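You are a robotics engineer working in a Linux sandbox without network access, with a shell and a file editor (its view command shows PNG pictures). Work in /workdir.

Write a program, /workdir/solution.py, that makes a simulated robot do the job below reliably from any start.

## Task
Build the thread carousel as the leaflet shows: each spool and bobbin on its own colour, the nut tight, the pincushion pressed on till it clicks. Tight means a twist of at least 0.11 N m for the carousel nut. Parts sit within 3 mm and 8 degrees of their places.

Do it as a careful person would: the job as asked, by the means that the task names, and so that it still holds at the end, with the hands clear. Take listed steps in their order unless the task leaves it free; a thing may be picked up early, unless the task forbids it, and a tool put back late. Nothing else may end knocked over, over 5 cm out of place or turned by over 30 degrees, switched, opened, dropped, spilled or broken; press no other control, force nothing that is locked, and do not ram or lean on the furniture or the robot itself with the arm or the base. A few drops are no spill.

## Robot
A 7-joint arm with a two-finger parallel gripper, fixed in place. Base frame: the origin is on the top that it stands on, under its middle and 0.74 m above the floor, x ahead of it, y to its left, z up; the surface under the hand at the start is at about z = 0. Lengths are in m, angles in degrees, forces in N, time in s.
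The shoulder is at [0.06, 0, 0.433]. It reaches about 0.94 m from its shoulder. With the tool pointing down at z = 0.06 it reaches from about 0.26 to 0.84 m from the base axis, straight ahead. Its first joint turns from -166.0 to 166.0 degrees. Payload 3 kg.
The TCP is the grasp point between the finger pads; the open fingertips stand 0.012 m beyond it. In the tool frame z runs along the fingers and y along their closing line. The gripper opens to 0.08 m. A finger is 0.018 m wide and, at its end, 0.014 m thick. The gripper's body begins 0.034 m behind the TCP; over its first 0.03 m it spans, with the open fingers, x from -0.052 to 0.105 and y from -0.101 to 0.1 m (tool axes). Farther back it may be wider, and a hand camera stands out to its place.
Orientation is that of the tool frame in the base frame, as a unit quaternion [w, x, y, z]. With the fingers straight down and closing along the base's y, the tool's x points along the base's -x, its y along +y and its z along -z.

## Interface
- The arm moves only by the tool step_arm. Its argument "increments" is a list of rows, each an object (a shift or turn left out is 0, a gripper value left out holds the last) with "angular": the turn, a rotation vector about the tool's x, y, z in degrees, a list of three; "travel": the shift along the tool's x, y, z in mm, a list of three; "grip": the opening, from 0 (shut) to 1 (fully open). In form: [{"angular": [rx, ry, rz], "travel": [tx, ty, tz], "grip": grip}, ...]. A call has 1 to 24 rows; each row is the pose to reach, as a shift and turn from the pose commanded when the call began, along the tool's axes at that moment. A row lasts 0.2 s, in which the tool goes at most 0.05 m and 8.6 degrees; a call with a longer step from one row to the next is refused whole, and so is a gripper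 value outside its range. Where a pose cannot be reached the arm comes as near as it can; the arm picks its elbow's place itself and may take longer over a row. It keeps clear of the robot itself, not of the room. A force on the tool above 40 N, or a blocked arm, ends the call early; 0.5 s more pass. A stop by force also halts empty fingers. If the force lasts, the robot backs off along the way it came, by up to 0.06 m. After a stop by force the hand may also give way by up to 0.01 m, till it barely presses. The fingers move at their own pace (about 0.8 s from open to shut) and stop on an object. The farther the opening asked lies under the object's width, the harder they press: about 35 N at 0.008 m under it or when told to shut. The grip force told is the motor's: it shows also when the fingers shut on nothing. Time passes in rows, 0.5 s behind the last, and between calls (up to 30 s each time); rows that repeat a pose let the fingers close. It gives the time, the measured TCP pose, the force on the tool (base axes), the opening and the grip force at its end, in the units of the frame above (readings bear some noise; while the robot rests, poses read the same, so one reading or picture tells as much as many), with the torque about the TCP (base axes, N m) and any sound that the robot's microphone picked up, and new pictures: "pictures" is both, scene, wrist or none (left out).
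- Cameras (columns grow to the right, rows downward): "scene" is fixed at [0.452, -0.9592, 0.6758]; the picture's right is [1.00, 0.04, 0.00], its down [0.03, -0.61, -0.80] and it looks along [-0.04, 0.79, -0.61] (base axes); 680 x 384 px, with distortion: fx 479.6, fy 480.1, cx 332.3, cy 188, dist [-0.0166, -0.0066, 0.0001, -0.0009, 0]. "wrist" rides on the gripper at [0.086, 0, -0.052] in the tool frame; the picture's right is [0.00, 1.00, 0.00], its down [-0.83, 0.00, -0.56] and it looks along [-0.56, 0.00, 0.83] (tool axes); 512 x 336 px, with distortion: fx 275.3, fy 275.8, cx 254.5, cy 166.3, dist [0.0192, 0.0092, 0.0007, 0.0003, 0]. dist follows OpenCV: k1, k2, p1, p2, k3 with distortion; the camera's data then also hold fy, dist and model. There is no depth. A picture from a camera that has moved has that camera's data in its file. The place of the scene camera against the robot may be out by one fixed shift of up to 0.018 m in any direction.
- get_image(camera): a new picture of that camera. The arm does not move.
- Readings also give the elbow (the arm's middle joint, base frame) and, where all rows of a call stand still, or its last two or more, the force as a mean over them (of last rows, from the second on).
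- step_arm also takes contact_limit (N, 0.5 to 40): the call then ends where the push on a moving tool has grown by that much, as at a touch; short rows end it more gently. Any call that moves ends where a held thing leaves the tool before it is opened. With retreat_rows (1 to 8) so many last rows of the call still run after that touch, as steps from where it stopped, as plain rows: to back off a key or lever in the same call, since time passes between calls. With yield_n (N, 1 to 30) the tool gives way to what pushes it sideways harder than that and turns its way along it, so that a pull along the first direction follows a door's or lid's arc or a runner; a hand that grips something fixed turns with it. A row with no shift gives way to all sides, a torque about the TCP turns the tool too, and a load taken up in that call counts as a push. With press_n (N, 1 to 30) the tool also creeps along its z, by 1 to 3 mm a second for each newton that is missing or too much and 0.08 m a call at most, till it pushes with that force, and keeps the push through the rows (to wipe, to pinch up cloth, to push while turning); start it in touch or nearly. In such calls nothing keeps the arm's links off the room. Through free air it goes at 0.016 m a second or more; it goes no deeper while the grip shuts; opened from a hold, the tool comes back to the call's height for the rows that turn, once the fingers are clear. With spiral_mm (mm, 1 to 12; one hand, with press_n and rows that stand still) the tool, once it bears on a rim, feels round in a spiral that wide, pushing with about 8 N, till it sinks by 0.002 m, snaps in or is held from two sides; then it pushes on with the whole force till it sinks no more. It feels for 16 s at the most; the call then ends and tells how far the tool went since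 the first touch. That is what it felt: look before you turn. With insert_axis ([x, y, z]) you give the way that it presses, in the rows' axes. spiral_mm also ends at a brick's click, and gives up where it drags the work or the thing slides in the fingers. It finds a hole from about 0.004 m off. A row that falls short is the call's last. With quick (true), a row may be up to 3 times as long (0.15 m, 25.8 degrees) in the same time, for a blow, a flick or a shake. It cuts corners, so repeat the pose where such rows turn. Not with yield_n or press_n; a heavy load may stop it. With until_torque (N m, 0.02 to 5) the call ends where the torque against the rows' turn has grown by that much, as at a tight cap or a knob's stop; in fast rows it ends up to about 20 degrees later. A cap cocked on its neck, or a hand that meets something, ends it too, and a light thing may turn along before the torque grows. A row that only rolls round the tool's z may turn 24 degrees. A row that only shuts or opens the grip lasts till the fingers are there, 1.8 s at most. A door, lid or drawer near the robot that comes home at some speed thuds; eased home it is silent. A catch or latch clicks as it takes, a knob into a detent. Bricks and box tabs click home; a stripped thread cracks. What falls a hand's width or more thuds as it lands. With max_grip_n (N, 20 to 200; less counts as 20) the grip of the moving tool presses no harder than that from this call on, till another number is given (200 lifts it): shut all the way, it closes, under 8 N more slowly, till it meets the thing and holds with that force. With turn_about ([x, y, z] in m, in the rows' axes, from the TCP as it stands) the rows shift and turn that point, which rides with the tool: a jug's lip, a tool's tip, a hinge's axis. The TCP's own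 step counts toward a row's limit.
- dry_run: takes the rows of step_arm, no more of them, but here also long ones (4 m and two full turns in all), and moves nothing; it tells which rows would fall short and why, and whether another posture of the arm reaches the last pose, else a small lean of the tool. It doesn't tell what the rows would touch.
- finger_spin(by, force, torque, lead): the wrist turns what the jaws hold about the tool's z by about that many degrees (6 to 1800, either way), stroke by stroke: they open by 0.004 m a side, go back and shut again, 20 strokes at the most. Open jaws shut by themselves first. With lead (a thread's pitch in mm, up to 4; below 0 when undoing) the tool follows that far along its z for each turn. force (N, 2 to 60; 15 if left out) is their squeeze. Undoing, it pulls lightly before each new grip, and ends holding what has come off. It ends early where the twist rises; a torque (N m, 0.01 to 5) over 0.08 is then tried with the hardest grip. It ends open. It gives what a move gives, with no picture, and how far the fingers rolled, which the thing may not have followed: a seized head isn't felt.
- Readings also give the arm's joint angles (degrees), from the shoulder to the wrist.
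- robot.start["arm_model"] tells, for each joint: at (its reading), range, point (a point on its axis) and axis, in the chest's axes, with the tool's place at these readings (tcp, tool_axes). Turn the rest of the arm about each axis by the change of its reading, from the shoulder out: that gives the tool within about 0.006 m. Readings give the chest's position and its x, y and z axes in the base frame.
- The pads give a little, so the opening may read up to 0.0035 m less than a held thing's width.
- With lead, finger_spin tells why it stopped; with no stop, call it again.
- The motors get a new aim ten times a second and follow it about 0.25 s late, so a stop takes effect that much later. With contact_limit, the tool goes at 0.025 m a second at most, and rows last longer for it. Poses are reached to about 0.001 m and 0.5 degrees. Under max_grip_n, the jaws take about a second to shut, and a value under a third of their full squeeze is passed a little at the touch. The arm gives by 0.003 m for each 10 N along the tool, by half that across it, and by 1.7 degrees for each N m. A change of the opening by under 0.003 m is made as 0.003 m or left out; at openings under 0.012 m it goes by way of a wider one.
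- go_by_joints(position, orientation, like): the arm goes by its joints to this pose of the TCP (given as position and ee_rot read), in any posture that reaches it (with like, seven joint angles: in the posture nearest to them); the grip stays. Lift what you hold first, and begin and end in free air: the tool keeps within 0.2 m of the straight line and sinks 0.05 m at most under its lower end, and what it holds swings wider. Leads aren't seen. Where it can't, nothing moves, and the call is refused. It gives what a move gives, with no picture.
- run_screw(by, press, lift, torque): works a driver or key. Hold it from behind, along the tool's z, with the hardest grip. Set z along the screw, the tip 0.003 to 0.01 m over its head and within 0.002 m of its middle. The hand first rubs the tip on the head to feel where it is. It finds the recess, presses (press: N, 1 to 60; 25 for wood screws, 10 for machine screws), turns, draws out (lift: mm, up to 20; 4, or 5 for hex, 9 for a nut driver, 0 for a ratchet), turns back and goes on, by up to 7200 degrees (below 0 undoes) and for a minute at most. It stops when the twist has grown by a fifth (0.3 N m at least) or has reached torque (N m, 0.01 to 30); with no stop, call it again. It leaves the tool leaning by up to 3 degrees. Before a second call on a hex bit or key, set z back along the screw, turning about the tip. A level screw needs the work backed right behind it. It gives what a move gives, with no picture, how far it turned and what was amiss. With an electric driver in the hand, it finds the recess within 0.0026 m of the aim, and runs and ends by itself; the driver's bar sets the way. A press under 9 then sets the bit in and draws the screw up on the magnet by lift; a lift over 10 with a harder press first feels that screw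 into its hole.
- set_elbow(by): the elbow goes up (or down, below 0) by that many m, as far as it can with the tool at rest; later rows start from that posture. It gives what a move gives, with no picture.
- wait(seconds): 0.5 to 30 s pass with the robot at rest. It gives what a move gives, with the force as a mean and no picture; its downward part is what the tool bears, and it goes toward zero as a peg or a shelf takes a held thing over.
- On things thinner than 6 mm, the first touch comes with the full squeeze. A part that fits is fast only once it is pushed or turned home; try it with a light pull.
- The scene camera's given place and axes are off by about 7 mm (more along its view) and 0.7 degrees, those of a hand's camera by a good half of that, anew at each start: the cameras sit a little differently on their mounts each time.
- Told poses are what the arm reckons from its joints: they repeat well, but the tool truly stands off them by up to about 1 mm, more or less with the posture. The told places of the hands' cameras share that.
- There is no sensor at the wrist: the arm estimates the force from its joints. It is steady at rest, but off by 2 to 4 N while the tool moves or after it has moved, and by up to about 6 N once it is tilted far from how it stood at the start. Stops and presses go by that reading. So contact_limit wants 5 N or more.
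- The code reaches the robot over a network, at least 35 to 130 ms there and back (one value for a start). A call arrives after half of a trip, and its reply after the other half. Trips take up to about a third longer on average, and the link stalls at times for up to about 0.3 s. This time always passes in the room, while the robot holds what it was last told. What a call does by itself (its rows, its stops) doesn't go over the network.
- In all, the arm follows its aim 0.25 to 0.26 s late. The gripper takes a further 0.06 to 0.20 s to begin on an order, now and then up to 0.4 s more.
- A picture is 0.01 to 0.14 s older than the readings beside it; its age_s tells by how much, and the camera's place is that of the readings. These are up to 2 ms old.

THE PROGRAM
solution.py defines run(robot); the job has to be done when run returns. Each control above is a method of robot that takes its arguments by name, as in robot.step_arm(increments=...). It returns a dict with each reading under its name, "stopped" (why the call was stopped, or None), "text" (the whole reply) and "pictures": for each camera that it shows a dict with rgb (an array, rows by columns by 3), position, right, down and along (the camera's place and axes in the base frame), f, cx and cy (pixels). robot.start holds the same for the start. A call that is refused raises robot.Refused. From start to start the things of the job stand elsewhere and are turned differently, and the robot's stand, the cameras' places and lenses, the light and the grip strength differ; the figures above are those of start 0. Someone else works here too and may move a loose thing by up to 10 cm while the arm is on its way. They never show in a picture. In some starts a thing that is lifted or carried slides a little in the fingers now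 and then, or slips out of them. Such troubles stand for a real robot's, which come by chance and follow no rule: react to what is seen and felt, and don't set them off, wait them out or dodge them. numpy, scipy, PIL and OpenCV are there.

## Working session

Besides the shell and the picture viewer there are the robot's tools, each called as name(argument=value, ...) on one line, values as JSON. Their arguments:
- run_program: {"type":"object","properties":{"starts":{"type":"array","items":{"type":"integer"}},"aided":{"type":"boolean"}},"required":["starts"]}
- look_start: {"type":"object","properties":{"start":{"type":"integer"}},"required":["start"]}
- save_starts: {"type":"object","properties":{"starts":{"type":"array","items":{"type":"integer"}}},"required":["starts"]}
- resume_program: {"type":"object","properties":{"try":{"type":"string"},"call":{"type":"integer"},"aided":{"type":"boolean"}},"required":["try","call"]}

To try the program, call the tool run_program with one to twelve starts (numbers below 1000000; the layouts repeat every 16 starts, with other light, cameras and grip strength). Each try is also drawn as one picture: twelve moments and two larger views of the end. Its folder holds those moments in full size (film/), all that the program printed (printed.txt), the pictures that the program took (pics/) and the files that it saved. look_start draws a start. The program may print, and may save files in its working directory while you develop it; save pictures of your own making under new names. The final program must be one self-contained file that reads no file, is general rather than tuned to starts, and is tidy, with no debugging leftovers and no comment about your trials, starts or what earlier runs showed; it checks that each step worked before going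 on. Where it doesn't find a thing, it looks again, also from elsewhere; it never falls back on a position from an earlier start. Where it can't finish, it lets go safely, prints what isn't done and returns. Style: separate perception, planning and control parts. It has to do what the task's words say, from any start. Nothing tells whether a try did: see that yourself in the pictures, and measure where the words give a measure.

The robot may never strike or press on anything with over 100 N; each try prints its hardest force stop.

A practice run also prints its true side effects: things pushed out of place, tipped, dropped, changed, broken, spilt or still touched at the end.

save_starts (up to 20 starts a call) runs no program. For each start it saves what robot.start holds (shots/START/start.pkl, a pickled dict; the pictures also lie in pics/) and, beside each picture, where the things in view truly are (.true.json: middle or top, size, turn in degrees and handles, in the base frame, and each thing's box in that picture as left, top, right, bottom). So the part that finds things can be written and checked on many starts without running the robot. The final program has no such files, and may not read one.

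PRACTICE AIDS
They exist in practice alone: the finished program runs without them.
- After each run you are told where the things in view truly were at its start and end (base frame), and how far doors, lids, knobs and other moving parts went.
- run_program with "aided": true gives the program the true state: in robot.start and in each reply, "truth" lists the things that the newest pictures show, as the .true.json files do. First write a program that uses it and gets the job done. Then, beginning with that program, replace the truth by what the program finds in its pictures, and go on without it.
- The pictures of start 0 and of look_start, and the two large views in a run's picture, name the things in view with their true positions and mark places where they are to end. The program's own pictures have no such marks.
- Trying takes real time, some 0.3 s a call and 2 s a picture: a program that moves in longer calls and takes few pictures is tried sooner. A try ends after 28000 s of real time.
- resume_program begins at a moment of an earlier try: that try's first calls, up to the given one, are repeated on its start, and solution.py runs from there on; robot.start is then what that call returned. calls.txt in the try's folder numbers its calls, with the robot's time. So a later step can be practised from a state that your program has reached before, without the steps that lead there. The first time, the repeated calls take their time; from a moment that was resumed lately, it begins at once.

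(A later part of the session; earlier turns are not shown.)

View /workdir/v/a.png

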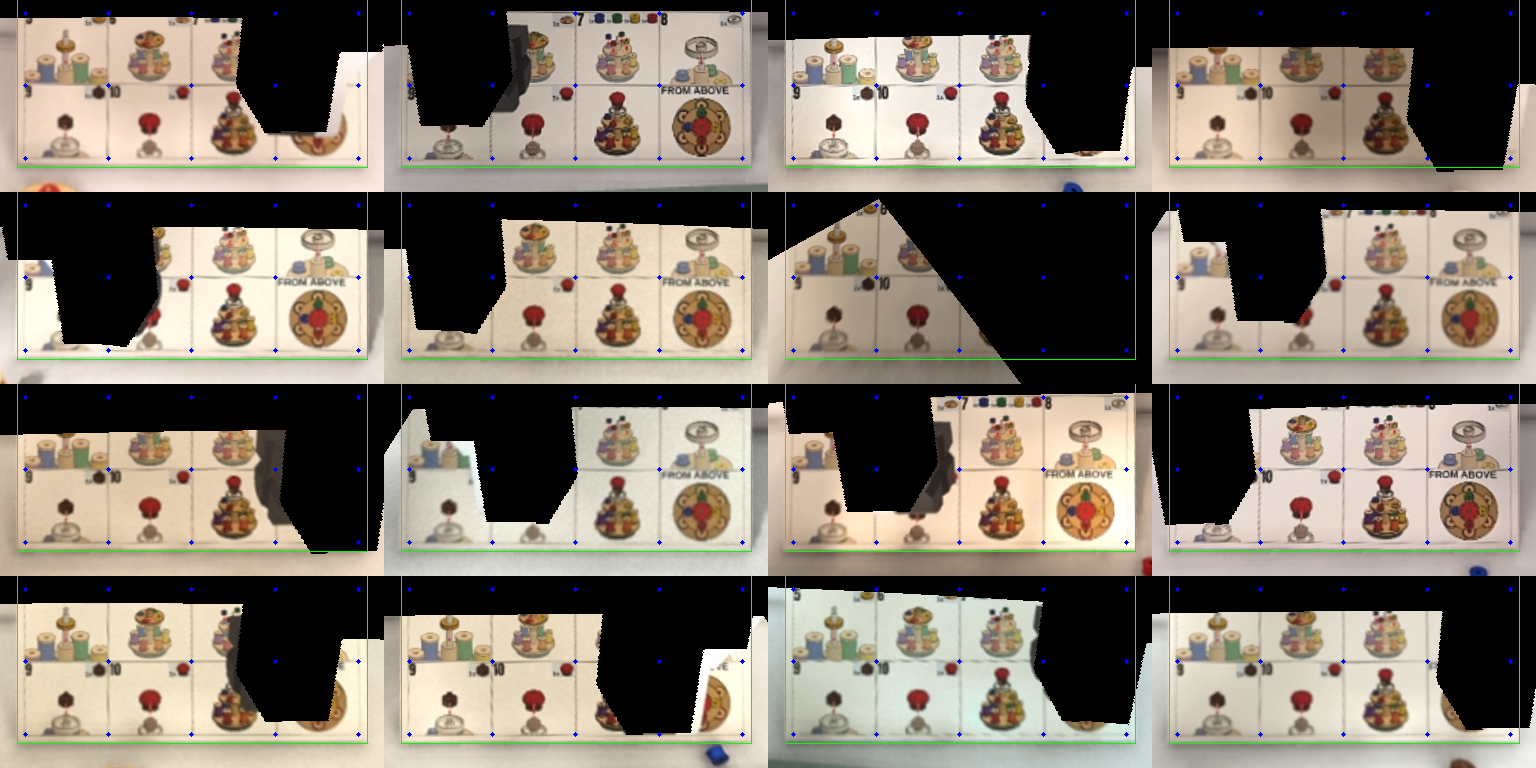

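View /workdir/v/b.png

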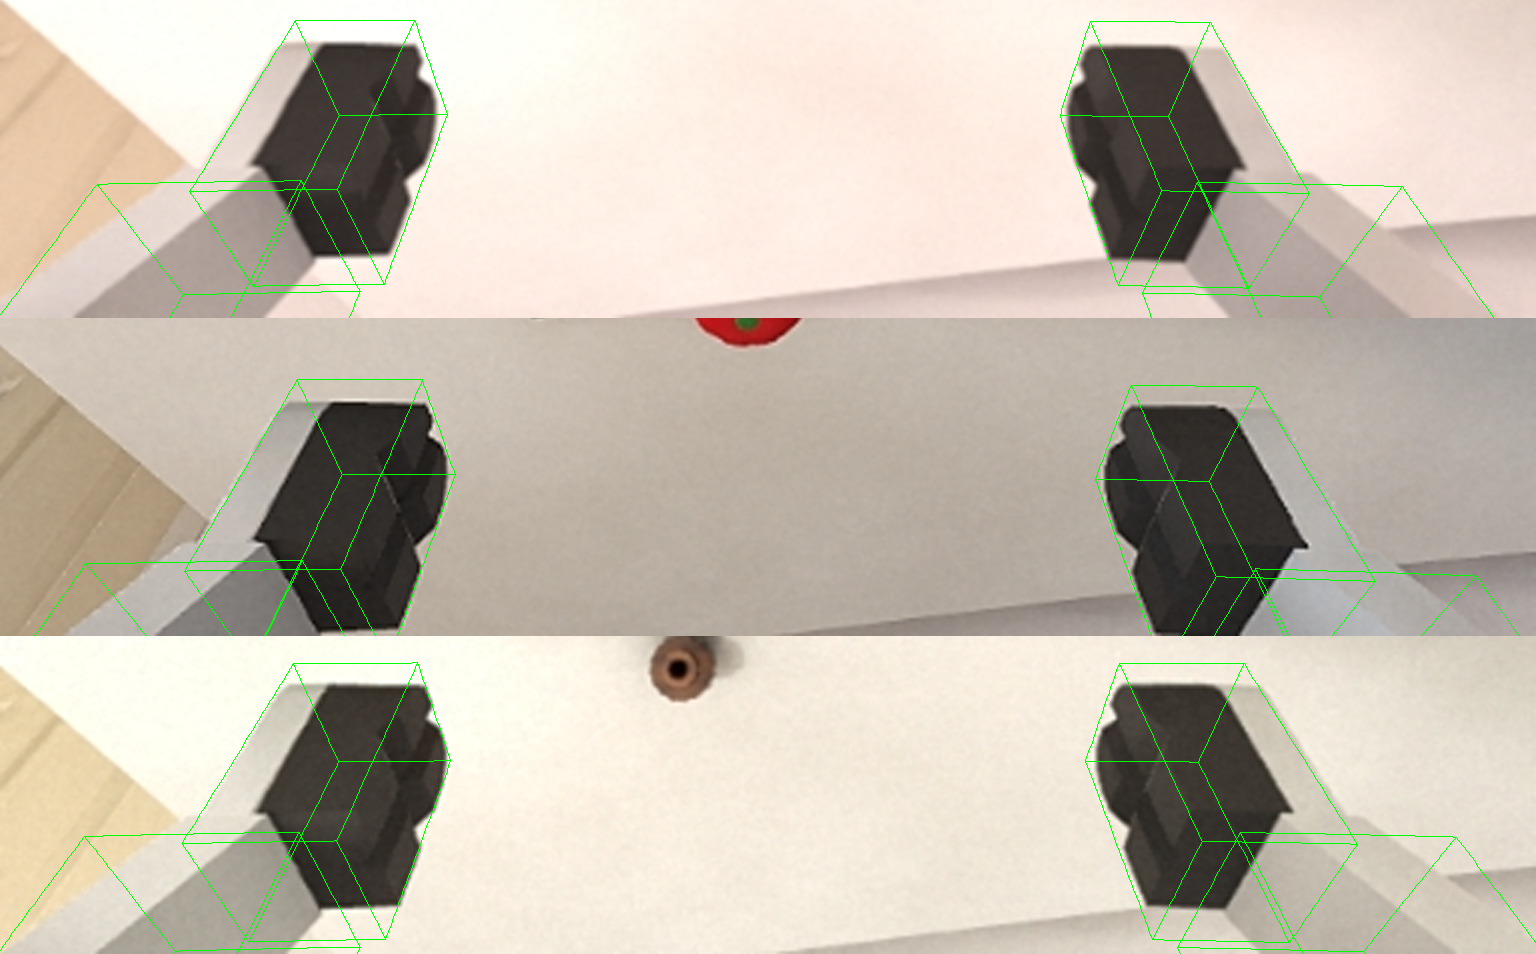

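```bash
cd /workdir && wc -l src/*.py dev/*.py && cat build.sh
```

```text
   107 src/00_head.py
   182 src/10_shapes.py
    86 src/20_view.py
   145 src/25_fit.py
    87 src/30_board.py
   280 src/35_find.py
   101 src/40_kin.py
   275 src/45_world.py
   279 src/50_grasp.py
    84 src/60_ctrl.py
   120 src/70_cell.py
    30 dev/base.py
  1756 dev/core.py
    18 dev/det.py
    12 dev/dv.py
    11 dev/leaf.py
    12 dev/leaf2.py
    22 dev/leaf3.py
    17 dev/m1.py
    10 dev/m2.py
    10 dev/m3.py
    39 dev/m4.py
    15 dev/m5.py
    32 dev/m6.py
    15 dev/m7.py
     6 dev/m8.py
    97 dev/meas.py
    13 dev/mont.py
    36 dev/nutfit.py
    32 dev/plan.py
     8 dev/plate.py
    24 dev/plate2.py
     9 dev/show.py
     8 dev/show2.py
    26 dev/stats.py
    19 dev/sv.py
    23 dev/t1.py
    15 dev/why.py
  4061 total
#!/bin/bash
cd /workdir; cat src/*.py | cat -s | python3 -c "
import sys,re
s=sys.stdin.read()
s=re.sub(r'\n+(?=(# ====+\n# \w|class |def |@dataclass))', '\n\n\n', s)
s=re.sub(r'(@\w+)\n+(?=class|def)', r'\1\n', s)
open('/workdir/dev/core.py','w').write(s.rstrip()+'\n')"
```

```bash
cd /workdir && cat src/00_head.py src/10_shapes.py src/20_view.py
```

```text
"""Builds the thread carousel shown on the leaflet.

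Perception fits solid models of the parts to the wrist camera's pictures.
Planning chooses grasps and hand poses that the arm reaches and that keep
clear of everything seen. Control moves the arm and feels for contact. The
job at the end of the file takes the leaflet's steps in order and checks each.

Lengths are in metres and angles in degrees unless a name says otherwise.
"""
from copy import copy
from dataclasses import dataclass, field

import cv2
import numpy as np
from scipy.linalg import block_diag
from scipy.sparse.csgraph import dijkstra
from scipy.spatial.transform import Rotation

MM = 0.001
UP = np.array([0.0, 0.0, 1.0])


# =============================================================================
# Geometry
# =============================================================================

def unit(v):
    v = np.asarray(v, float)
    return v / (np.linalg.norm(v, axis=-1, keepdims=True) + 1e-12)


def norm(v):
    return float(np.linalg.norm(v))


def wrap(angle):
    return (angle + 180.0) % 360.0 - 180.0


def heading(v):
    return float(np.degrees(np.arctan2(v[1], v[0])))


def level(angle):
    """The horizontal unit vector with this heading."""
    return np.array([np.cos(np.radians(angle)), np.sin(np.radians(angle)), 0.0])


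def angle_between(a, b):
    return float(np.degrees(np.arccos(np.clip(unit(a) @ unit(b), -1.0, 1.0))))


def rotation(vector):
    """The matrix of a rotation vector in radians."""
    return cv2.Rodrigues(np.asarray(vector, float))[0]


def rotation_vector(matrix):
    return Rotation.from_matrix(matrix).as_rotvec()


def turn(axis, angle):
    return rotation(unit(axis) * np.radians(angle))


def swing(a, b):
    """The smallest rotation that takes direction a to direction b."""
    axis = np.cross(a, b)
    if norm(axis) < 1e-9:
        axis = np.cross(a, [0.6, 0.8, 0.0] if abs(a[2]) > 0.5 else UP)
    return turn(axis, angle_between(a, b))


@dataclass
class Pose:
    p: np.ndarray
    R: np.ndarray = field(default_factory=lambda: np.eye(3))

    def __matmul__(self, other):
        return Pose(self.p + self.R @ other.p, self.R @ other.R)

    @property
    def axis(self):
        return self.R[:, 2]

    def inverse(self):
        return Pose(-self.R.T @ self.p, self.R.T)

    def world(self, points):
        return np.asarray(points) @ self.R.T + self.p

    def local(self, points):
        return (np.asarray(points) - self.p) @ self.R

    def moved(self, shift):
        return Pose(self.p + shift, self.R)

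    def toward(self, other, share):
        way = rotation_vector(self.R.T @ other.R)
        return Pose(self.p + share * (other.p - self.p), self.R @ rotation(share * way))


def tool_axes(yaw, pitch=0.0, roll=0.0):
    """Fingers down, the camera looking along yaw; a positive pitch lifts the camera's side."""
    return (turn(UP, yaw) @ np.diag([-1.0, 1.0, -1.0])
            @ turn([0, 1, 0], pitch) @ turn([1, 0, 0], roll))


# =============================================================================
# The parts
# =============================================================================

class Body:
    """A convex solid of revolution: circles (radius, height) in mm about a vertical axis."""

    def __init__(self, material, circles, at=(0.0, 0.0), weight=1.0):
        self.material, self.weight = material, weight
        self.circles = np.array(circles, float) * MM
        self.at = np.array(at, float) * MM


class Spot:
    """A flat circle in mm on a face that looks up (1) or down (-1): a hole, a rim, a colour dot."""

    def __init__(self, material, radius, height, facing=1, at=(0.0, 0.0), weight=1.0):
        self.material, self.facing, self.weight = material, facing, weight
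        self.radius, self.height = radius * MM, height * MM
        self.at = np.array(at, float) * MM


class Shape:
    """A part's model. Heights are given from its underside; its frame sits at half height."""

    def __init__(self, bodies, spots=(), reversible=False):
        self.bodies, self.spots, self.reversible = bodies, list(spots), reversible
        self.height = max(b.circles[:, 1].max() for b in bodies)
        self.radius = max(b.circles[:, 0].max() for b in bodies)
        self.reach = np.hypot(self.radius, self.height / 2)
        self.pegs = {}
        inner, outer = [], []
        for body in bodies:
            body.circles[:, 1] -= self.height / 2
            body.points = np.vstack([circle(body.at, r, z) for r, z in body.circles])
            for (r0, z0), (r1, z1) in zip(body.circles[:-1], body.circles[1:]):
                inner.append([*body.at, min(r0, r1), z0, z1])
            outer.append([*body.at, body.circles[:, 0].max(), *body.circles[[0, -1], 1]])
        for spot in self.spots:
            spot.height -= self.height / 2
            spot.points = circle(spot.at, spot.radius, spot.height)
        # Rows of (x, y, radius, bottom, top): drums that lie inside the part, and that enclose it.
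        self.inner, self.outer = np.array(inner), np.array(outer)
        self.points = np.vstack([b.points for b in bodies])
        self.skin = Skin(self)


class Skin:
    """Points spread over a shape's surface, each with its material and its area along its normal."""

    def __init__(self, shape):
        spacing = np.sqrt(shape.radius * (shape.radius + shape.height) / 40)
        points, areas, materials = [], [], []
        for body in shape.bodies:
            profile = np.vstack([[0, body.circles[0, 1]], body.circles, [0, body.circles[-1, 1]]])
            for start, end in zip(profile[:-1], profile[1:]):
                count = int(np.ceil(norm(end - start) / spacing))
                wide, rise = (end - start) / count
                for r, z in start + np.outer(np.arange(count) + 0.5, [wide, rise]):
                    n = int(2 * np.pi * r / spacing) + 3
                    ring = circle((0, 0), 1.0, 0.0, n) @ turn(UP, 137.0 * len(points))
                    points.append(r * ring + [*body.at, z])
                    areas.append((rise * ring - wide * UP) * 2 * np.pi * r / n)
                    materials += [body.material] * n
        points, areas, materials = np.vstack(points), np.vstack(areas), np.array(materials, object)
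        for spot in shape.spots:
            if spot.material != "rim":
                materials[(np.linalg.norm(points[:, :2] - spot.at, axis=1) < spot.radius)
                          & (np.abs(points[:, 2] - spot.height) < 1.5 * MM)] = spot.material
        probes = points + 0.3 * MM * unit(areas)
        buried = ((np.linalg.norm(probes[:, None, :2] - shape.inner[:, :2], axis=2) < shape.inner[:, 2])
                  & (probes[:, 2:] > shape.inner[:, 3]) & (probes[:, 2:] < shape.inner[:, 4])).any(1)
        keep = ~buried & (materials != "hole")
        self.points, self.areas, self.materials = points[keep], areas[keep], materials[keep]


def circle(at, radius, height, count=48):
    a = np.linspace(0, 2 * np.pi, count, endpoint=False)
    radius = radius * (1 + (np.pi / count) ** 2 / 3)
    return np.column_stack([at[0] + radius * np.cos(a), at[1] + radius * np.sin(a),
                            np.full(count, height)])


def drum(material, radius, low, high, **options):
    return Body(material, [(radius, low), (radius, high)], **options)


def spool_shape(colour):
    return Shape([drum("wood", 14.5, 0, 3), drum(colour, 13.4, 3, 39), drum("wood", 14.5, 39, 42)],
                 [Spot("hole", 3.35, 42), Spot("hole", 3.35, 0, -1)], reversible=True)


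def bobbin_shape(colour):
    return Shape([drum(colour, 10.3, 0, 1), drum(colour, 9.5, 1, 11), drum(colour, 10.3, 11, 12)],
                 [Spot("hole", 2.9, 12), Spot("hole", 2.9, 0, -1)], reversible=True)


def tier_shape(radius, plate, height, colours, peg_circle, dot, peg, peg_top):
    bodies = [drum("wood", radius, 0, plate), drum("wood", 12.5, plate, height, weight=0.5)]
    spots = [Spot("hole", 5.3, height - 0.5, weight=0.5)]
    places = [peg_circle * level(360.0 * k / len(colours))[:2] for k in range(len(colours))]
    for colour, at in zip(colours, places):
        bodies.append(Body("wood", [(peg, plate), (peg, peg_top - 2), (peg - 1, peg_top)], at, 0.5))
        spots.append(Spot(colour, dot, plate + 0.2, at=at))
    shape = Shape(bodies, spots)
    shape.pegs = {c: np.array([*at, plate - height / 2]) * MM for c, at in zip(colours, places)}
    shape.peg_length = (peg_top - plate) * MM
    return shape


SPOOL_COLOURS = ("red", "orange", "yellow", "green", "blue", "purple")
BOBBIN_COLOURS = ("red", "yellow", "green", "blue")
RING = Shape([Body("brass", [(14.2, 0), (14.9, 0.7), (14.9, 7.3), (14.2, 8)])],
             [Spot("hole", 5.4, 7.8), Spot("hole", 5.4, 0.2, -1)], reversible=True)
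SHAPES = {
    "foot": Shape([Body("teal", [(62, 0), (62, 7), (60, 9.5), (12, 16)]), drum("steel", 4.9, 16, 138),
                   Body("steel", [(3.9, 138), (3.9, 152), (3, 154)])]),
    "first ring": RING,
    "second ring": RING,
    "large tier": tier_shape(76, 7.8, 62, SPOOL_COLOURS, 55, 17.6, 2.95, 34),
    "small tier": tier_shape(52, 6.8, 36, BOBBIN_COLOURS, 36, 13.3, 2.6, 18),
    "dish": Shape([drum("white", 28, 0, 12)],
                  [Spot("rim", 25.2, 12), Spot("rim", 8.7, 12), Spot("hole", 5.0, 11.8)]),
    "nut": Shape([drum("brown", 8, 0, 5.1), drum("brown", 15, 5.1, 19.1),
                  Body("brown", [(5.8, 19.1), (5.8, 29), (4.8, 30)])], [Spot("hole", 4.3, 0.1, -1)]),
    "pincushion": Shape([drum("brown", 17.5, 0, 11),
                         Body("red", [(16, 11), (21.5, 15), (24.2, 19.5), (25, 24.5), (24, 29.5),
                                      (21, 34.5), (15.5, 38.3), (8, 40), (3, 40.3)])],
                        [Spot("green", 4.7, 40.3)]),
    **{f"{colour} spool": spool_shape(colour) for colour in SPOOL_COLOURS},
    **{f"{colour} bobbin": bobbin_shape(colour) for colour in BOBBIN_COLOURS},
}

# The leaflet's steps, what each part goes onto, and the heights on the post above the foot's sole.
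SPOOLS = [f"{colour} spool" for colour in SPOOL_COLOURS]
BOBBINS = [f"{colour} bobbin" for colour in BOBBIN_COLOURS]
ORDER = ["foot", "first ring", "large tier", *SPOOLS, "second ring", "small tier", *BOBBINS,
         "dish", "nut", "pincushion"]
CARRIERS = {name: "large tier" if name in SPOOLS else "small tier" if name in BOBBINS else "foot"
            for name in ORDER}
KNOB_TOP = 19.1 * MM
STACK = {"first ring": 16 * MM, "large tier": 24 * MM, "second ring": 86 * MM, "small tier": 94 * MM,
         "dish": 130 * MM, "nut": 142 * MM, "pincushion": 142 * MM + KNOB_TOP}

# The work board and what stands round it, as boxes (x0, x1, y0, y1, z0, z1) in mm.
# The mat's frame lies on the table under its middle, with y toward the leaflet.
MAT = np.array([-350, 350, -150, 150, 0, 8]) * MM
RACK = np.array([98, 322, -121, -87, 8, 18]) * MM
RACK_PINS = [np.array([x - 2, x + 2, -107, -103, 18, 27]) * MM for x in (132, 188, 244, 298)]
WALL = np.array([-1500, 1500, 420, 900, 0, 2000]) * MM
# The leaflet's frame: x along its lower edge, y up the sheet, z out of its face.
LEAFLET = np.array([-210, 210, 0, 303, -6, 0]) * MM
# Its darkest drawings, as discs (x, y, radius) in mm.
DRAWINGS = [(-151, 52, 8), (-51, 50, 12), (50, 79, 8), (50, 35, 23), (150, 47, 35), (-110, 88, 6),
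            (-13, 88, 6), (-171, 112, 10), (-133, 112, 10), (-51, 132, 21), (50, 123, 18),
            (-151, 207, 15), (-51, 205, 20), (50, 220, 22), (150, 220, 24)]
LEAFLET_LEAN = 61.5
LEAFLET_PLACE = np.array([-15, 203, 2]) * MM

# The robot: its plate and trunk in the base frame, the hand in the tool frame.
ROBOT_BODY = np.array([[-200, 146, -132, 216, 67, 101], [-110, 145, -95, 95, 100, 520],
                       [-115, 115, -115, 115, 0, 67]]) * MM
HAND = np.array([[-25, 25, -101, 101, -50, -34], [-32, 32, -104, 104, -105, -50],
                 [-52, -32, -20, 20, -88, -46], [32, 85, -7, 7, -102, -64],
                 [-36, 36, -104, -40, -150, -105], [-15, 15, 40, 104, -125, -105]]) * MM
FINGER = np.array([[-9, 9, 0, 14, -9, 12], [-10.5, 10.5, 3, 22, -22, -9],
                   [-10.5, 10.5, 0, 28, -34, -22]]) * MM
CAMERA = Pose(np.array([86.3, 0, -52]) * MM,
              np.array([[0, -0.8264, -0.5631], [1, 0, 0], [0, -0.5631, 0.8264]]))
CAMERA_CASE = np.array([-16, 16, -14, 14, -27, 0]) * MM
FULL_OPENING = 0.08


def finger_boxes(opening):
    right = FINGER + np.array([0, 0, 1, 1, 0, 0]) * opening / 2
    return np.vstack([right, right[:, [0, 1, 3, 2, 4, 5]] * [1, 1, -1, -1, 1, 1]])


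def corners(box):
    return np.array([[x, y, z] for x in box[:2] for y in box[2:4] for z in box[4:]])


# =============================================================================
# Perception: pictures
# =============================================================================

class Camera:
    """What is learnt about one camera: how it truly sits on its mount, and what it sees as white."""

    def __init__(self):
        self.mount = Pose(np.zeros(3))
        self.white = np.ones(3, np.float32)


class View:
    """One picture with its geometry. With an opening, the fingers in it are masked."""

    def __init__(self, picture, camera, opening=None):
        self.camera = camera
        self.rgb = np.asarray(picture["rgb"])
        self.size = np.array(self.rgb.shape[1::-1])
        u, _, vt = np.linalg.svd(np.column_stack([picture[k] for k in ("right", "down", "along")]))
        self.told = Pose(np.array(picture["position"], float), u @ vt)
        self.f = np.array([picture["f"], picture.get("fy", picture["f"])])
        self.centre = np.array([picture["cx"], picture["cy"]])
        self.dist = np.array(picture.get("dist", np.zeros(5)), float)
        self.smooth = cv2.GaussianBlur(self.rgb.astype(np.float32) / 255, (0, 0), 0.6)
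        self.cache = {}
        self.open = np.zeros(self.rgb.shape[:2], np.uint8)
        self.open[2:-2, 2:-2] = 1
        if opening is not None:
            for box in finger_boxes(opening):
                self.fill(self.open, self.tool.world(corners(box)), 0)

    @property
    def pose(self):
        return self.told @ self.camera.mount

    @property
    def tool(self):
        return self.told @ CAMERA.inverse()

    def project(self, points):
        q = self.pose.local(points)
        xy = q[..., :2] / np.maximum(q[..., 2:], 1e-3)
        x, y = xy[..., 0], xy[..., 1]
        r2 = np.minimum(x * x + y * y, 3.0)
        k1, k2, p1, p2, k3 = self.dist
        bend = np.stack([2 * p1 * x * y + p2 * (r2 + 2 * x * x),
                         2 * p2 * x * y + p1 * (r2 + 2 * y * y)], -1)
        radial = 1 + r2 * (k1 + r2 * (k2 + r2 * k3))
        return np.clip((xy * radial[..., None] + bend) * self.f + self.centre, -1e4, 1e4)

    def rays(self, pixels):
        xy = cv2.undistortPoints(((np.reshape(pixels, (-1, 1, 2)) - self.centre) / self.f),
                                 np.eye(3), self.dist)[:, 0]
        return unit(np.column_stack([xy, np.ones(len(xy))])) @ self.pose.R.T

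    def at_height(self, pixels, z):
        """Where the pixels' rays come down to this height."""
        rays, eye = self.rays(pixels), self.pose.p
        return eye + rays * (z - eye[2]) / np.minimum(rays[:, 2:], -0.05)

    def fill(self, mask, points, value):
        """Paints the outline of a convex thing."""
        points = points[self.pose.local(points)[:, 2] > 0.01]
        if len(points) > 2:
            hull = cv2.convexHull(self.project(points).astype(np.float32))
            cv2.fillConvexPoly(mask, np.int32(hull * 16), value, cv2.LINE_8, 4)

    def shows(self, pixels):
        at = np.clip(np.rint(pixels).astype(int), 0, self.size - 1)
        return self.open[at[..., 1], at[..., 0]] > 0

    def sample(self, image, pixels):
        pixels = np.asarray(pixels, np.float32)
        flat = pixels.reshape(-1, pixels.shape[-2], 2)
        values = cv2.remap(image, flat, None, cv2.INTER_LINEAR, borderMode=cv2.BORDER_REPLICATE)
        return values.reshape(pixels.shape[:-1] + image.shape[2:])

    def channels(self):
        """Lightness and two colour differences, in which edges are measured."""
        if "channels" not in self.cache:
            mix = np.array([[1 / 3, 1 / 3, 1 / 3], [1, -1, 0], [0.5, 0.5, -1]], np.float32)
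            self.cache["channels"] = self.smooth @ mix.T
        return self.cache["channels"]
```

```bash
cd /workdir && cat src/25_fit.py src/30_board.py
```

```text
# =============================================================================
# Perception: fitting a part's model to edges
# =============================================================================

def hidden_by(drums, points, eye):
    """Which points a row of drums hides from the eye, all in the drums' frame."""
    way = eye - points
    offset = points[:, None, :2] - drums[:, :2]
    a = (way[:, :2] ** 2).sum(1)[:, None] + 1e-12
    b = (offset * way[:, None, :2]).sum(2)
    square = b * b - a * ((offset ** 2).sum(2) - (drums[:, 2] - 0.25 * MM) ** 2)
    root = np.sqrt(np.maximum(square, 0))
    rise = np.where(np.abs(way[:, 2:]) < 1e-9, 1e-9, way[:, 2:])
    low, high = ((drums[:, k] + pad - points[:, 2:]) / rise for k, pad in ((3, 1e-4), (4, -1e-4)))
    enter = np.maximum(np.maximum((-b - root) / a, np.minimum(low, high)), 0)
    leave = np.minimum(np.minimum((-b + root) / a, np.maximum(low, high)), 1)
    return ((square > 0) & (leave > enter)).any(1)


def hidden_by_box(box, points, eye):
    way = eye - points
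    way = np.where(np.abs(way) < 1e-9, 1e-9, way)
    low, high = (box[::2] - points) / way, (box[1::2] - points) / way
    return np.minimum(low, high).max(1).clip(0.003) < np.maximum(low, high).min(1).clip(None, 1)


def in_front(view, shape, pose, others):
    """Those of the other things, parts or boxes, that may hide some of this one."""
    eye = view.pose.p
    way = unit(pose.p - eye)
    found = [other for other in others if not isinstance(other[0], Shape)]
    for other, other_pose in (other for other in others if isinstance(other[0], Shape)):
        along = np.clip((other_pose.p - eye) @ way, 0, norm(pose.p - eye) + shape.reach)
        if norm(other_pose.p - eye - along * way) < shape.reach + other.reach:
            found.append((other, other_pose))
    return found


def unhidden(view, points, others):
    eye = view.pose.p
    seen = view.pose.local(points)[:, 2] > 0.02
    for other, pose in others:
        if isinstance(other, Shape):
            seen &= ~hidden_by(other.outer, pose.local(points), pose.local(eye))
        else:
            seen &= ~hidden_by_box(other, pose.local(points), pose.local(eye))
    return seen


@dataclass
class Outline:
    """Samples along a model's visible edges in one picture."""
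    points: np.ndarray
    pixels: np.ndarray
    normals: np.ndarray
    weights: np.ndarray
    pieces: np.ndarray
    share: float


def outline(shape, pose, view, others=(), spacing=2.0):
    eye = pose.local(view.pose.p)
    runs = []
    for index, piece in enumerate(shape.bodies + shape.spots):
        if isinstance(piece, Spot) and unit(eye - [*piece.at, piece.height])[2] * piece.facing < 0.2:
            continue
        pixels = view.project(pose.world(piece.points)).astype(np.float32)
        hull = cv2.convexHull(pixels, returnPoints=False)[:, 0]
        hull = np.append(hull, hull[0])
        sides = np.diff(pixels[hull], axis=0)
        lengths = np.hypot(*sides.T) + 1e-6
        ends = np.cumsum(lengths)
        count = int(np.clip(ends[-1] / spacing, 6, 300))
        at = (np.arange(count) + 0.5) * ends[-1] / count
        side = np.searchsorted(ends, at)
        rest = ((ends[side] - at) / lengths[side])[:, None]
        runs.append((piece.points[hull[side]] * rest + piece.points[hull[side + 1]] * (1 - rest),
                     sides[side][:, ::-1] * [1, -1] / lengths[side, None],
                     np.full(count, piece.weight), np.full(count, index)))
    points, normals, weights, pieces = (np.concatenate(column) for column in zip(*runs))
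    own = ~hidden_by(shape.inner, points, eye)
    points = pose.world(points)
    pixels = view.project(points)
    keep = own & unhidden(view, points, others)
    keep &= view.shows(pixels + 2 * normals) & view.shows(pixels - 2 * normals)
    return Outline(points[keep], pixels[keep], normals[keep], weights[keep], pieces[keep],
                   keep.sum() / max(own.sum(), 1))


def find_edges(view, edge, spread):
    """For each sample, how far along its normal the likeliest edge lies, and how strong it is."""
    steps = np.arange(-int(2.5 * spread + 2), int(2.5 * spread + 2) + 0.1, 0.5)
    pixels = edge.pixels[:, None] + steps[:, None] * edge.normals[:, None]
    profile = view.sample(view.channels(), pixels)
    slope = np.linalg.norm(profile[:, 2:] - profile[:, :-2], axis=2) * view.shows(pixels)[:, 1:-1]
    middle, steps = slope[:, 1:-1], steps[2:-2]
    peaks = (middle >= slope[:, :-2]) & (middle > slope[:, 2:])
    merit = np.sqrt(middle) * peaks * np.exp(-0.5 * (steps / spread) ** 2)
    best, row = merit.argmax(1), np.arange(len(merit))
    before, top, after = (slope[row, best + k] for k in range(3))
    fine = 0.25 * np.clip((before - after) / np.minimum(before - 2 * top + after, -1e-9), -2, 2)
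    return steps[best] + fine, top * (merit[row, best] > 0)


def edge_equations(shape, pose, view, others, spread):
    """Offsets in pixels, their weights, and how they follow the part's and the camera's motion."""
    edge = outline(shape, pose, view, others)
    if len(edge.points) < 8:
        return np.zeros(0), np.zeros(0), np.zeros((0, 12))
    offsets, strengths = find_edges(view, edge, spread)
    camera = view.pose
    q = camera.local(edge.points)
    scaled = edge.normals * view.f / q[:, 2:]
    slope = np.column_stack([scaled, -(scaled * q[:, :2]).sum(1) / q[:, 2]])
    turned = slope @ camera.R.T
    jacobian = np.hstack([turned, cross(edge.points - pose.p, turned), -slope, -cross(q, slope)])
    weights = edge.weights * strengths ** 2 / (strengths ** 2 + 0.03 ** 2)
    return offsets, weights / (1 + (2 * offsets / spread) ** 2), jacobian


def fit(shape, pose, views, others=(), spreads=(3, 2.5, 2, 1.5, 1.2, 1.2), slack=(5, 5, 5, 20, 20, 20),
        prior=None, frame=np.eye(3), calibrate=False):
    """Refines a pose. It is drawn to the prior, with a slack in mm and degrees on the frame's axes."""
    prior = prior or pose
    near = [in_front(view, shape, pose, others) for view in views]
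    loose = np.concatenate([np.multiply(slack[:3], MM), np.radians(slack[3:]), [0.005] * 3, [0.01] * 3])
    axes = block_diag(frame, frame, np.eye(6))
    stiffness = axes @ np.diag(4 / loose ** 2) @ axes.T
    camera = views[0].camera
    size = 12 if calibrate else 6
    for spread in spreads:
        offsets, weights, jacobian = (np.concatenate(column) for column in zip(
            *[edge_equations(shape, pose, view, front, spread) for view, front in zip(views, near)]))
        tilt = rotation_vector(swing(prior.axis, pose.axis))
        astray = np.concatenate([pose.p - prior.p, tilt, camera.mount.p, rotation_vector(camera.mount.R)])
        if not shape.pegs:
            jacobian[:, 3:6] -= np.outer(jacobian[:, 3:6] @ pose.axis, pose.axis)
        normal = jacobian.T @ (jacobian * weights[:, None]) + stiffness
        pull = jacobian.T @ (weights * offsets) - stiffness @ astray
        step = np.linalg.solve(normal[:size, :size], pull[:size])
        pose = Pose(pose.p + step[:3], rotation(step[3:6]) @ pose.R)
        if calibrate:
            camera.mount = camera.mount @ Pose(step[6:9], rotation(step[9:]))
    return pose

# =============================================================================
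# Perception: the mat and the leaflet
# =============================================================================

def brightest_colour(view):
    """The tint of the pale surfaces that fill most of a wide view."""
    pixels = view.smooth[view.open > 0][::7]
    pale = pixels[(pixels.max(1) < 0.97) & (pixels.min(1) > 0.7 * pixels.max(1))]
    pale = pale[pale.sum(1) >= np.median(pale.sum(1))]
    return np.median(pale / pale.mean(1, keepdims=True), axis=0)


def mat_likeness(view):
    """1 where a pixel looks like the grey-green mat, -1 where it looks like the pale table."""
    rgb = cv2.GaussianBlur(view.smooth, (0, 0), 1.0) / view.camera.white + 0.02
    green, blue = np.log(rgb[..., 1] / rgb[..., 0]), np.log(rgb[..., 1] / rgb[..., 2])
    light = rgb.mean(2)
    mat = (green > 0.05) & (blue > -0.1) & (blue < 0.35) & (light > 0.15)
    table = (np.abs(green) < 0.05) & (np.abs(blue) < 0.12) & (light > 0.4)
    return (mat.astype(np.float32) - table) * view.open


def on_plane(view, image, points):
    """The image as it lies on a grid of points, zero where the view does not reach."""
    pixels = view.project(points)
    return view.sample(image, pixels) * (view.shows(pixels) & (view.pose.local(points)[..., 2] > 0.05))


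def locate_mat(views, near, span, turns, cell):
    """The mat's pose, up to half a turn, within span of the pose near and at one of the turns."""
    length, width = np.rint(2 * MAT[[1, 3]] / cell / 2).astype(int) * 2
    border = 2 * int(np.ceil(0.012 / cell))
    x, y = np.meshgrid(*(np.arange(-n, n) * cell + cell / 2
                         for n in (int((span + 0.4) / cell), int((span + 0.2) / cell))))
    images = [mat_likeness(view) for view in views]
    best = (-np.inf, None)
    for angle in turns:
        frame = near @ Pose(np.zeros(3), turn(UP, angle))
        grid = frame.world(np.dstack([x, y, np.full_like(x, MAT[5])]))
        votes = sum(on_plane(view, image, grid) for view, image in zip(views, images))
        votes = np.clip(votes, -1, 1).astype(np.float32)
        inside, wider = (cv2.boxFilter(votes, -1, (length + k, width + k), normalize=False,
                                       borderType=cv2.BORDER_CONSTANT) for k in (0, border))
        merit = (2 * inside - wider) / (length * width)
        at = np.unravel_index(merit.argmax(), merit.shape)
        if merit[at] > best[0]:
            best = (merit[at], frame @ Pose(np.array([x[at] - cell / 2, y[at] - cell / 2, 0.0])))
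    return best[1] if best[0] > 0.25 else None


def leaflet_pose(mat, along=0.0, back=0.0, twist=0.0):
    return mat @ Pose(LEAFLET_PLACE + [along, back, 0], turn(UP, twist) @ turn([1, 0, 0], LEAFLET_LEAN))


def ink(view, width, blur):
    """How much darker each pixel is than the paper within about this many pixels."""
    light = view.smooth.min(2)
    paper = cv2.morphologyEx(light, cv2.MORPH_CLOSE, np.ones((width, width)))
    depth = np.minimum((paper - light) / (paper + 0.05), 0.08 if width < 10 else 0.6) * view.open
    return cv2.GaussianBlur(depth.astype(np.float32), (0, 0), blur)


def locate_leaflet(views, mat):
    """Matches the darkest drawings on the sheet, then the grid that frames its twelve panels."""
    x, y = (c.ravel() for c in np.meshgrid(np.arange(-195, 200, 10), np.arange(15, 270, 10)))
    drawn = np.max([np.clip(0.5 + (r - np.hypot(x - u, y - v)) / 10, 0, 1) for u, v, r in DRAWINGS], axis=0)
    drawings = (np.column_stack([x, y, 0 * x]) * MM, drawn - 1.3 * drawn.mean())
    lines = [(x, y, 1, 0) for x in range(-200, 201, 100) for y in range(20, 270, 14)]
    lines += [(x, y, 0, 1) for x in range(-190, 200, 20) for y in (10, 97, 184, 271)]
    on, across = (np.pad(np.array(lines)[:, k:k + 2], ((0, 0), (0, 1))) for k in (0, 2))
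    grid = (np.vstack([on, on + 4 * across, on - 4 * across]) * MM, np.repeat([1, -0.5, -0.5], len(on)))
    best = np.zeros(3)
    for (probes, weights), width, blur, spans, counts in (
            (drawings, 61, 2.0, (0.16, 0.05, 8), (33, 11, 5)), (drawings, 61, 1.0, (0.009, 0.009, 3), (7, 7, 7)),
            (grid, 5, 0.8, (0.004, 0.004, 1), (7, 7, 5))):
        images = [ink(view, width, blur) for view in views]
        along, back, twists = (middle + span * np.linspace(-1, 1, count)
                               for middle, span, count in zip(best, spans, counts))
        shifts = np.array([(a, b) for a in along for b in back])
        found = []
        for twist in twists:
            points = leaflet_pose(mat, twist=twist).world(probes) + (shifts @ mat.R[:, :2].T)[:, None]
            merit = sum(on_plane(view, image, points) for view, image in zip(views, images)) @ weights
            found.append((merit.max(), *shifts[merit.argmax()], twist))
        best = np.array(max(found)[1:])
    return leaflet_pose(mat, *best)
```

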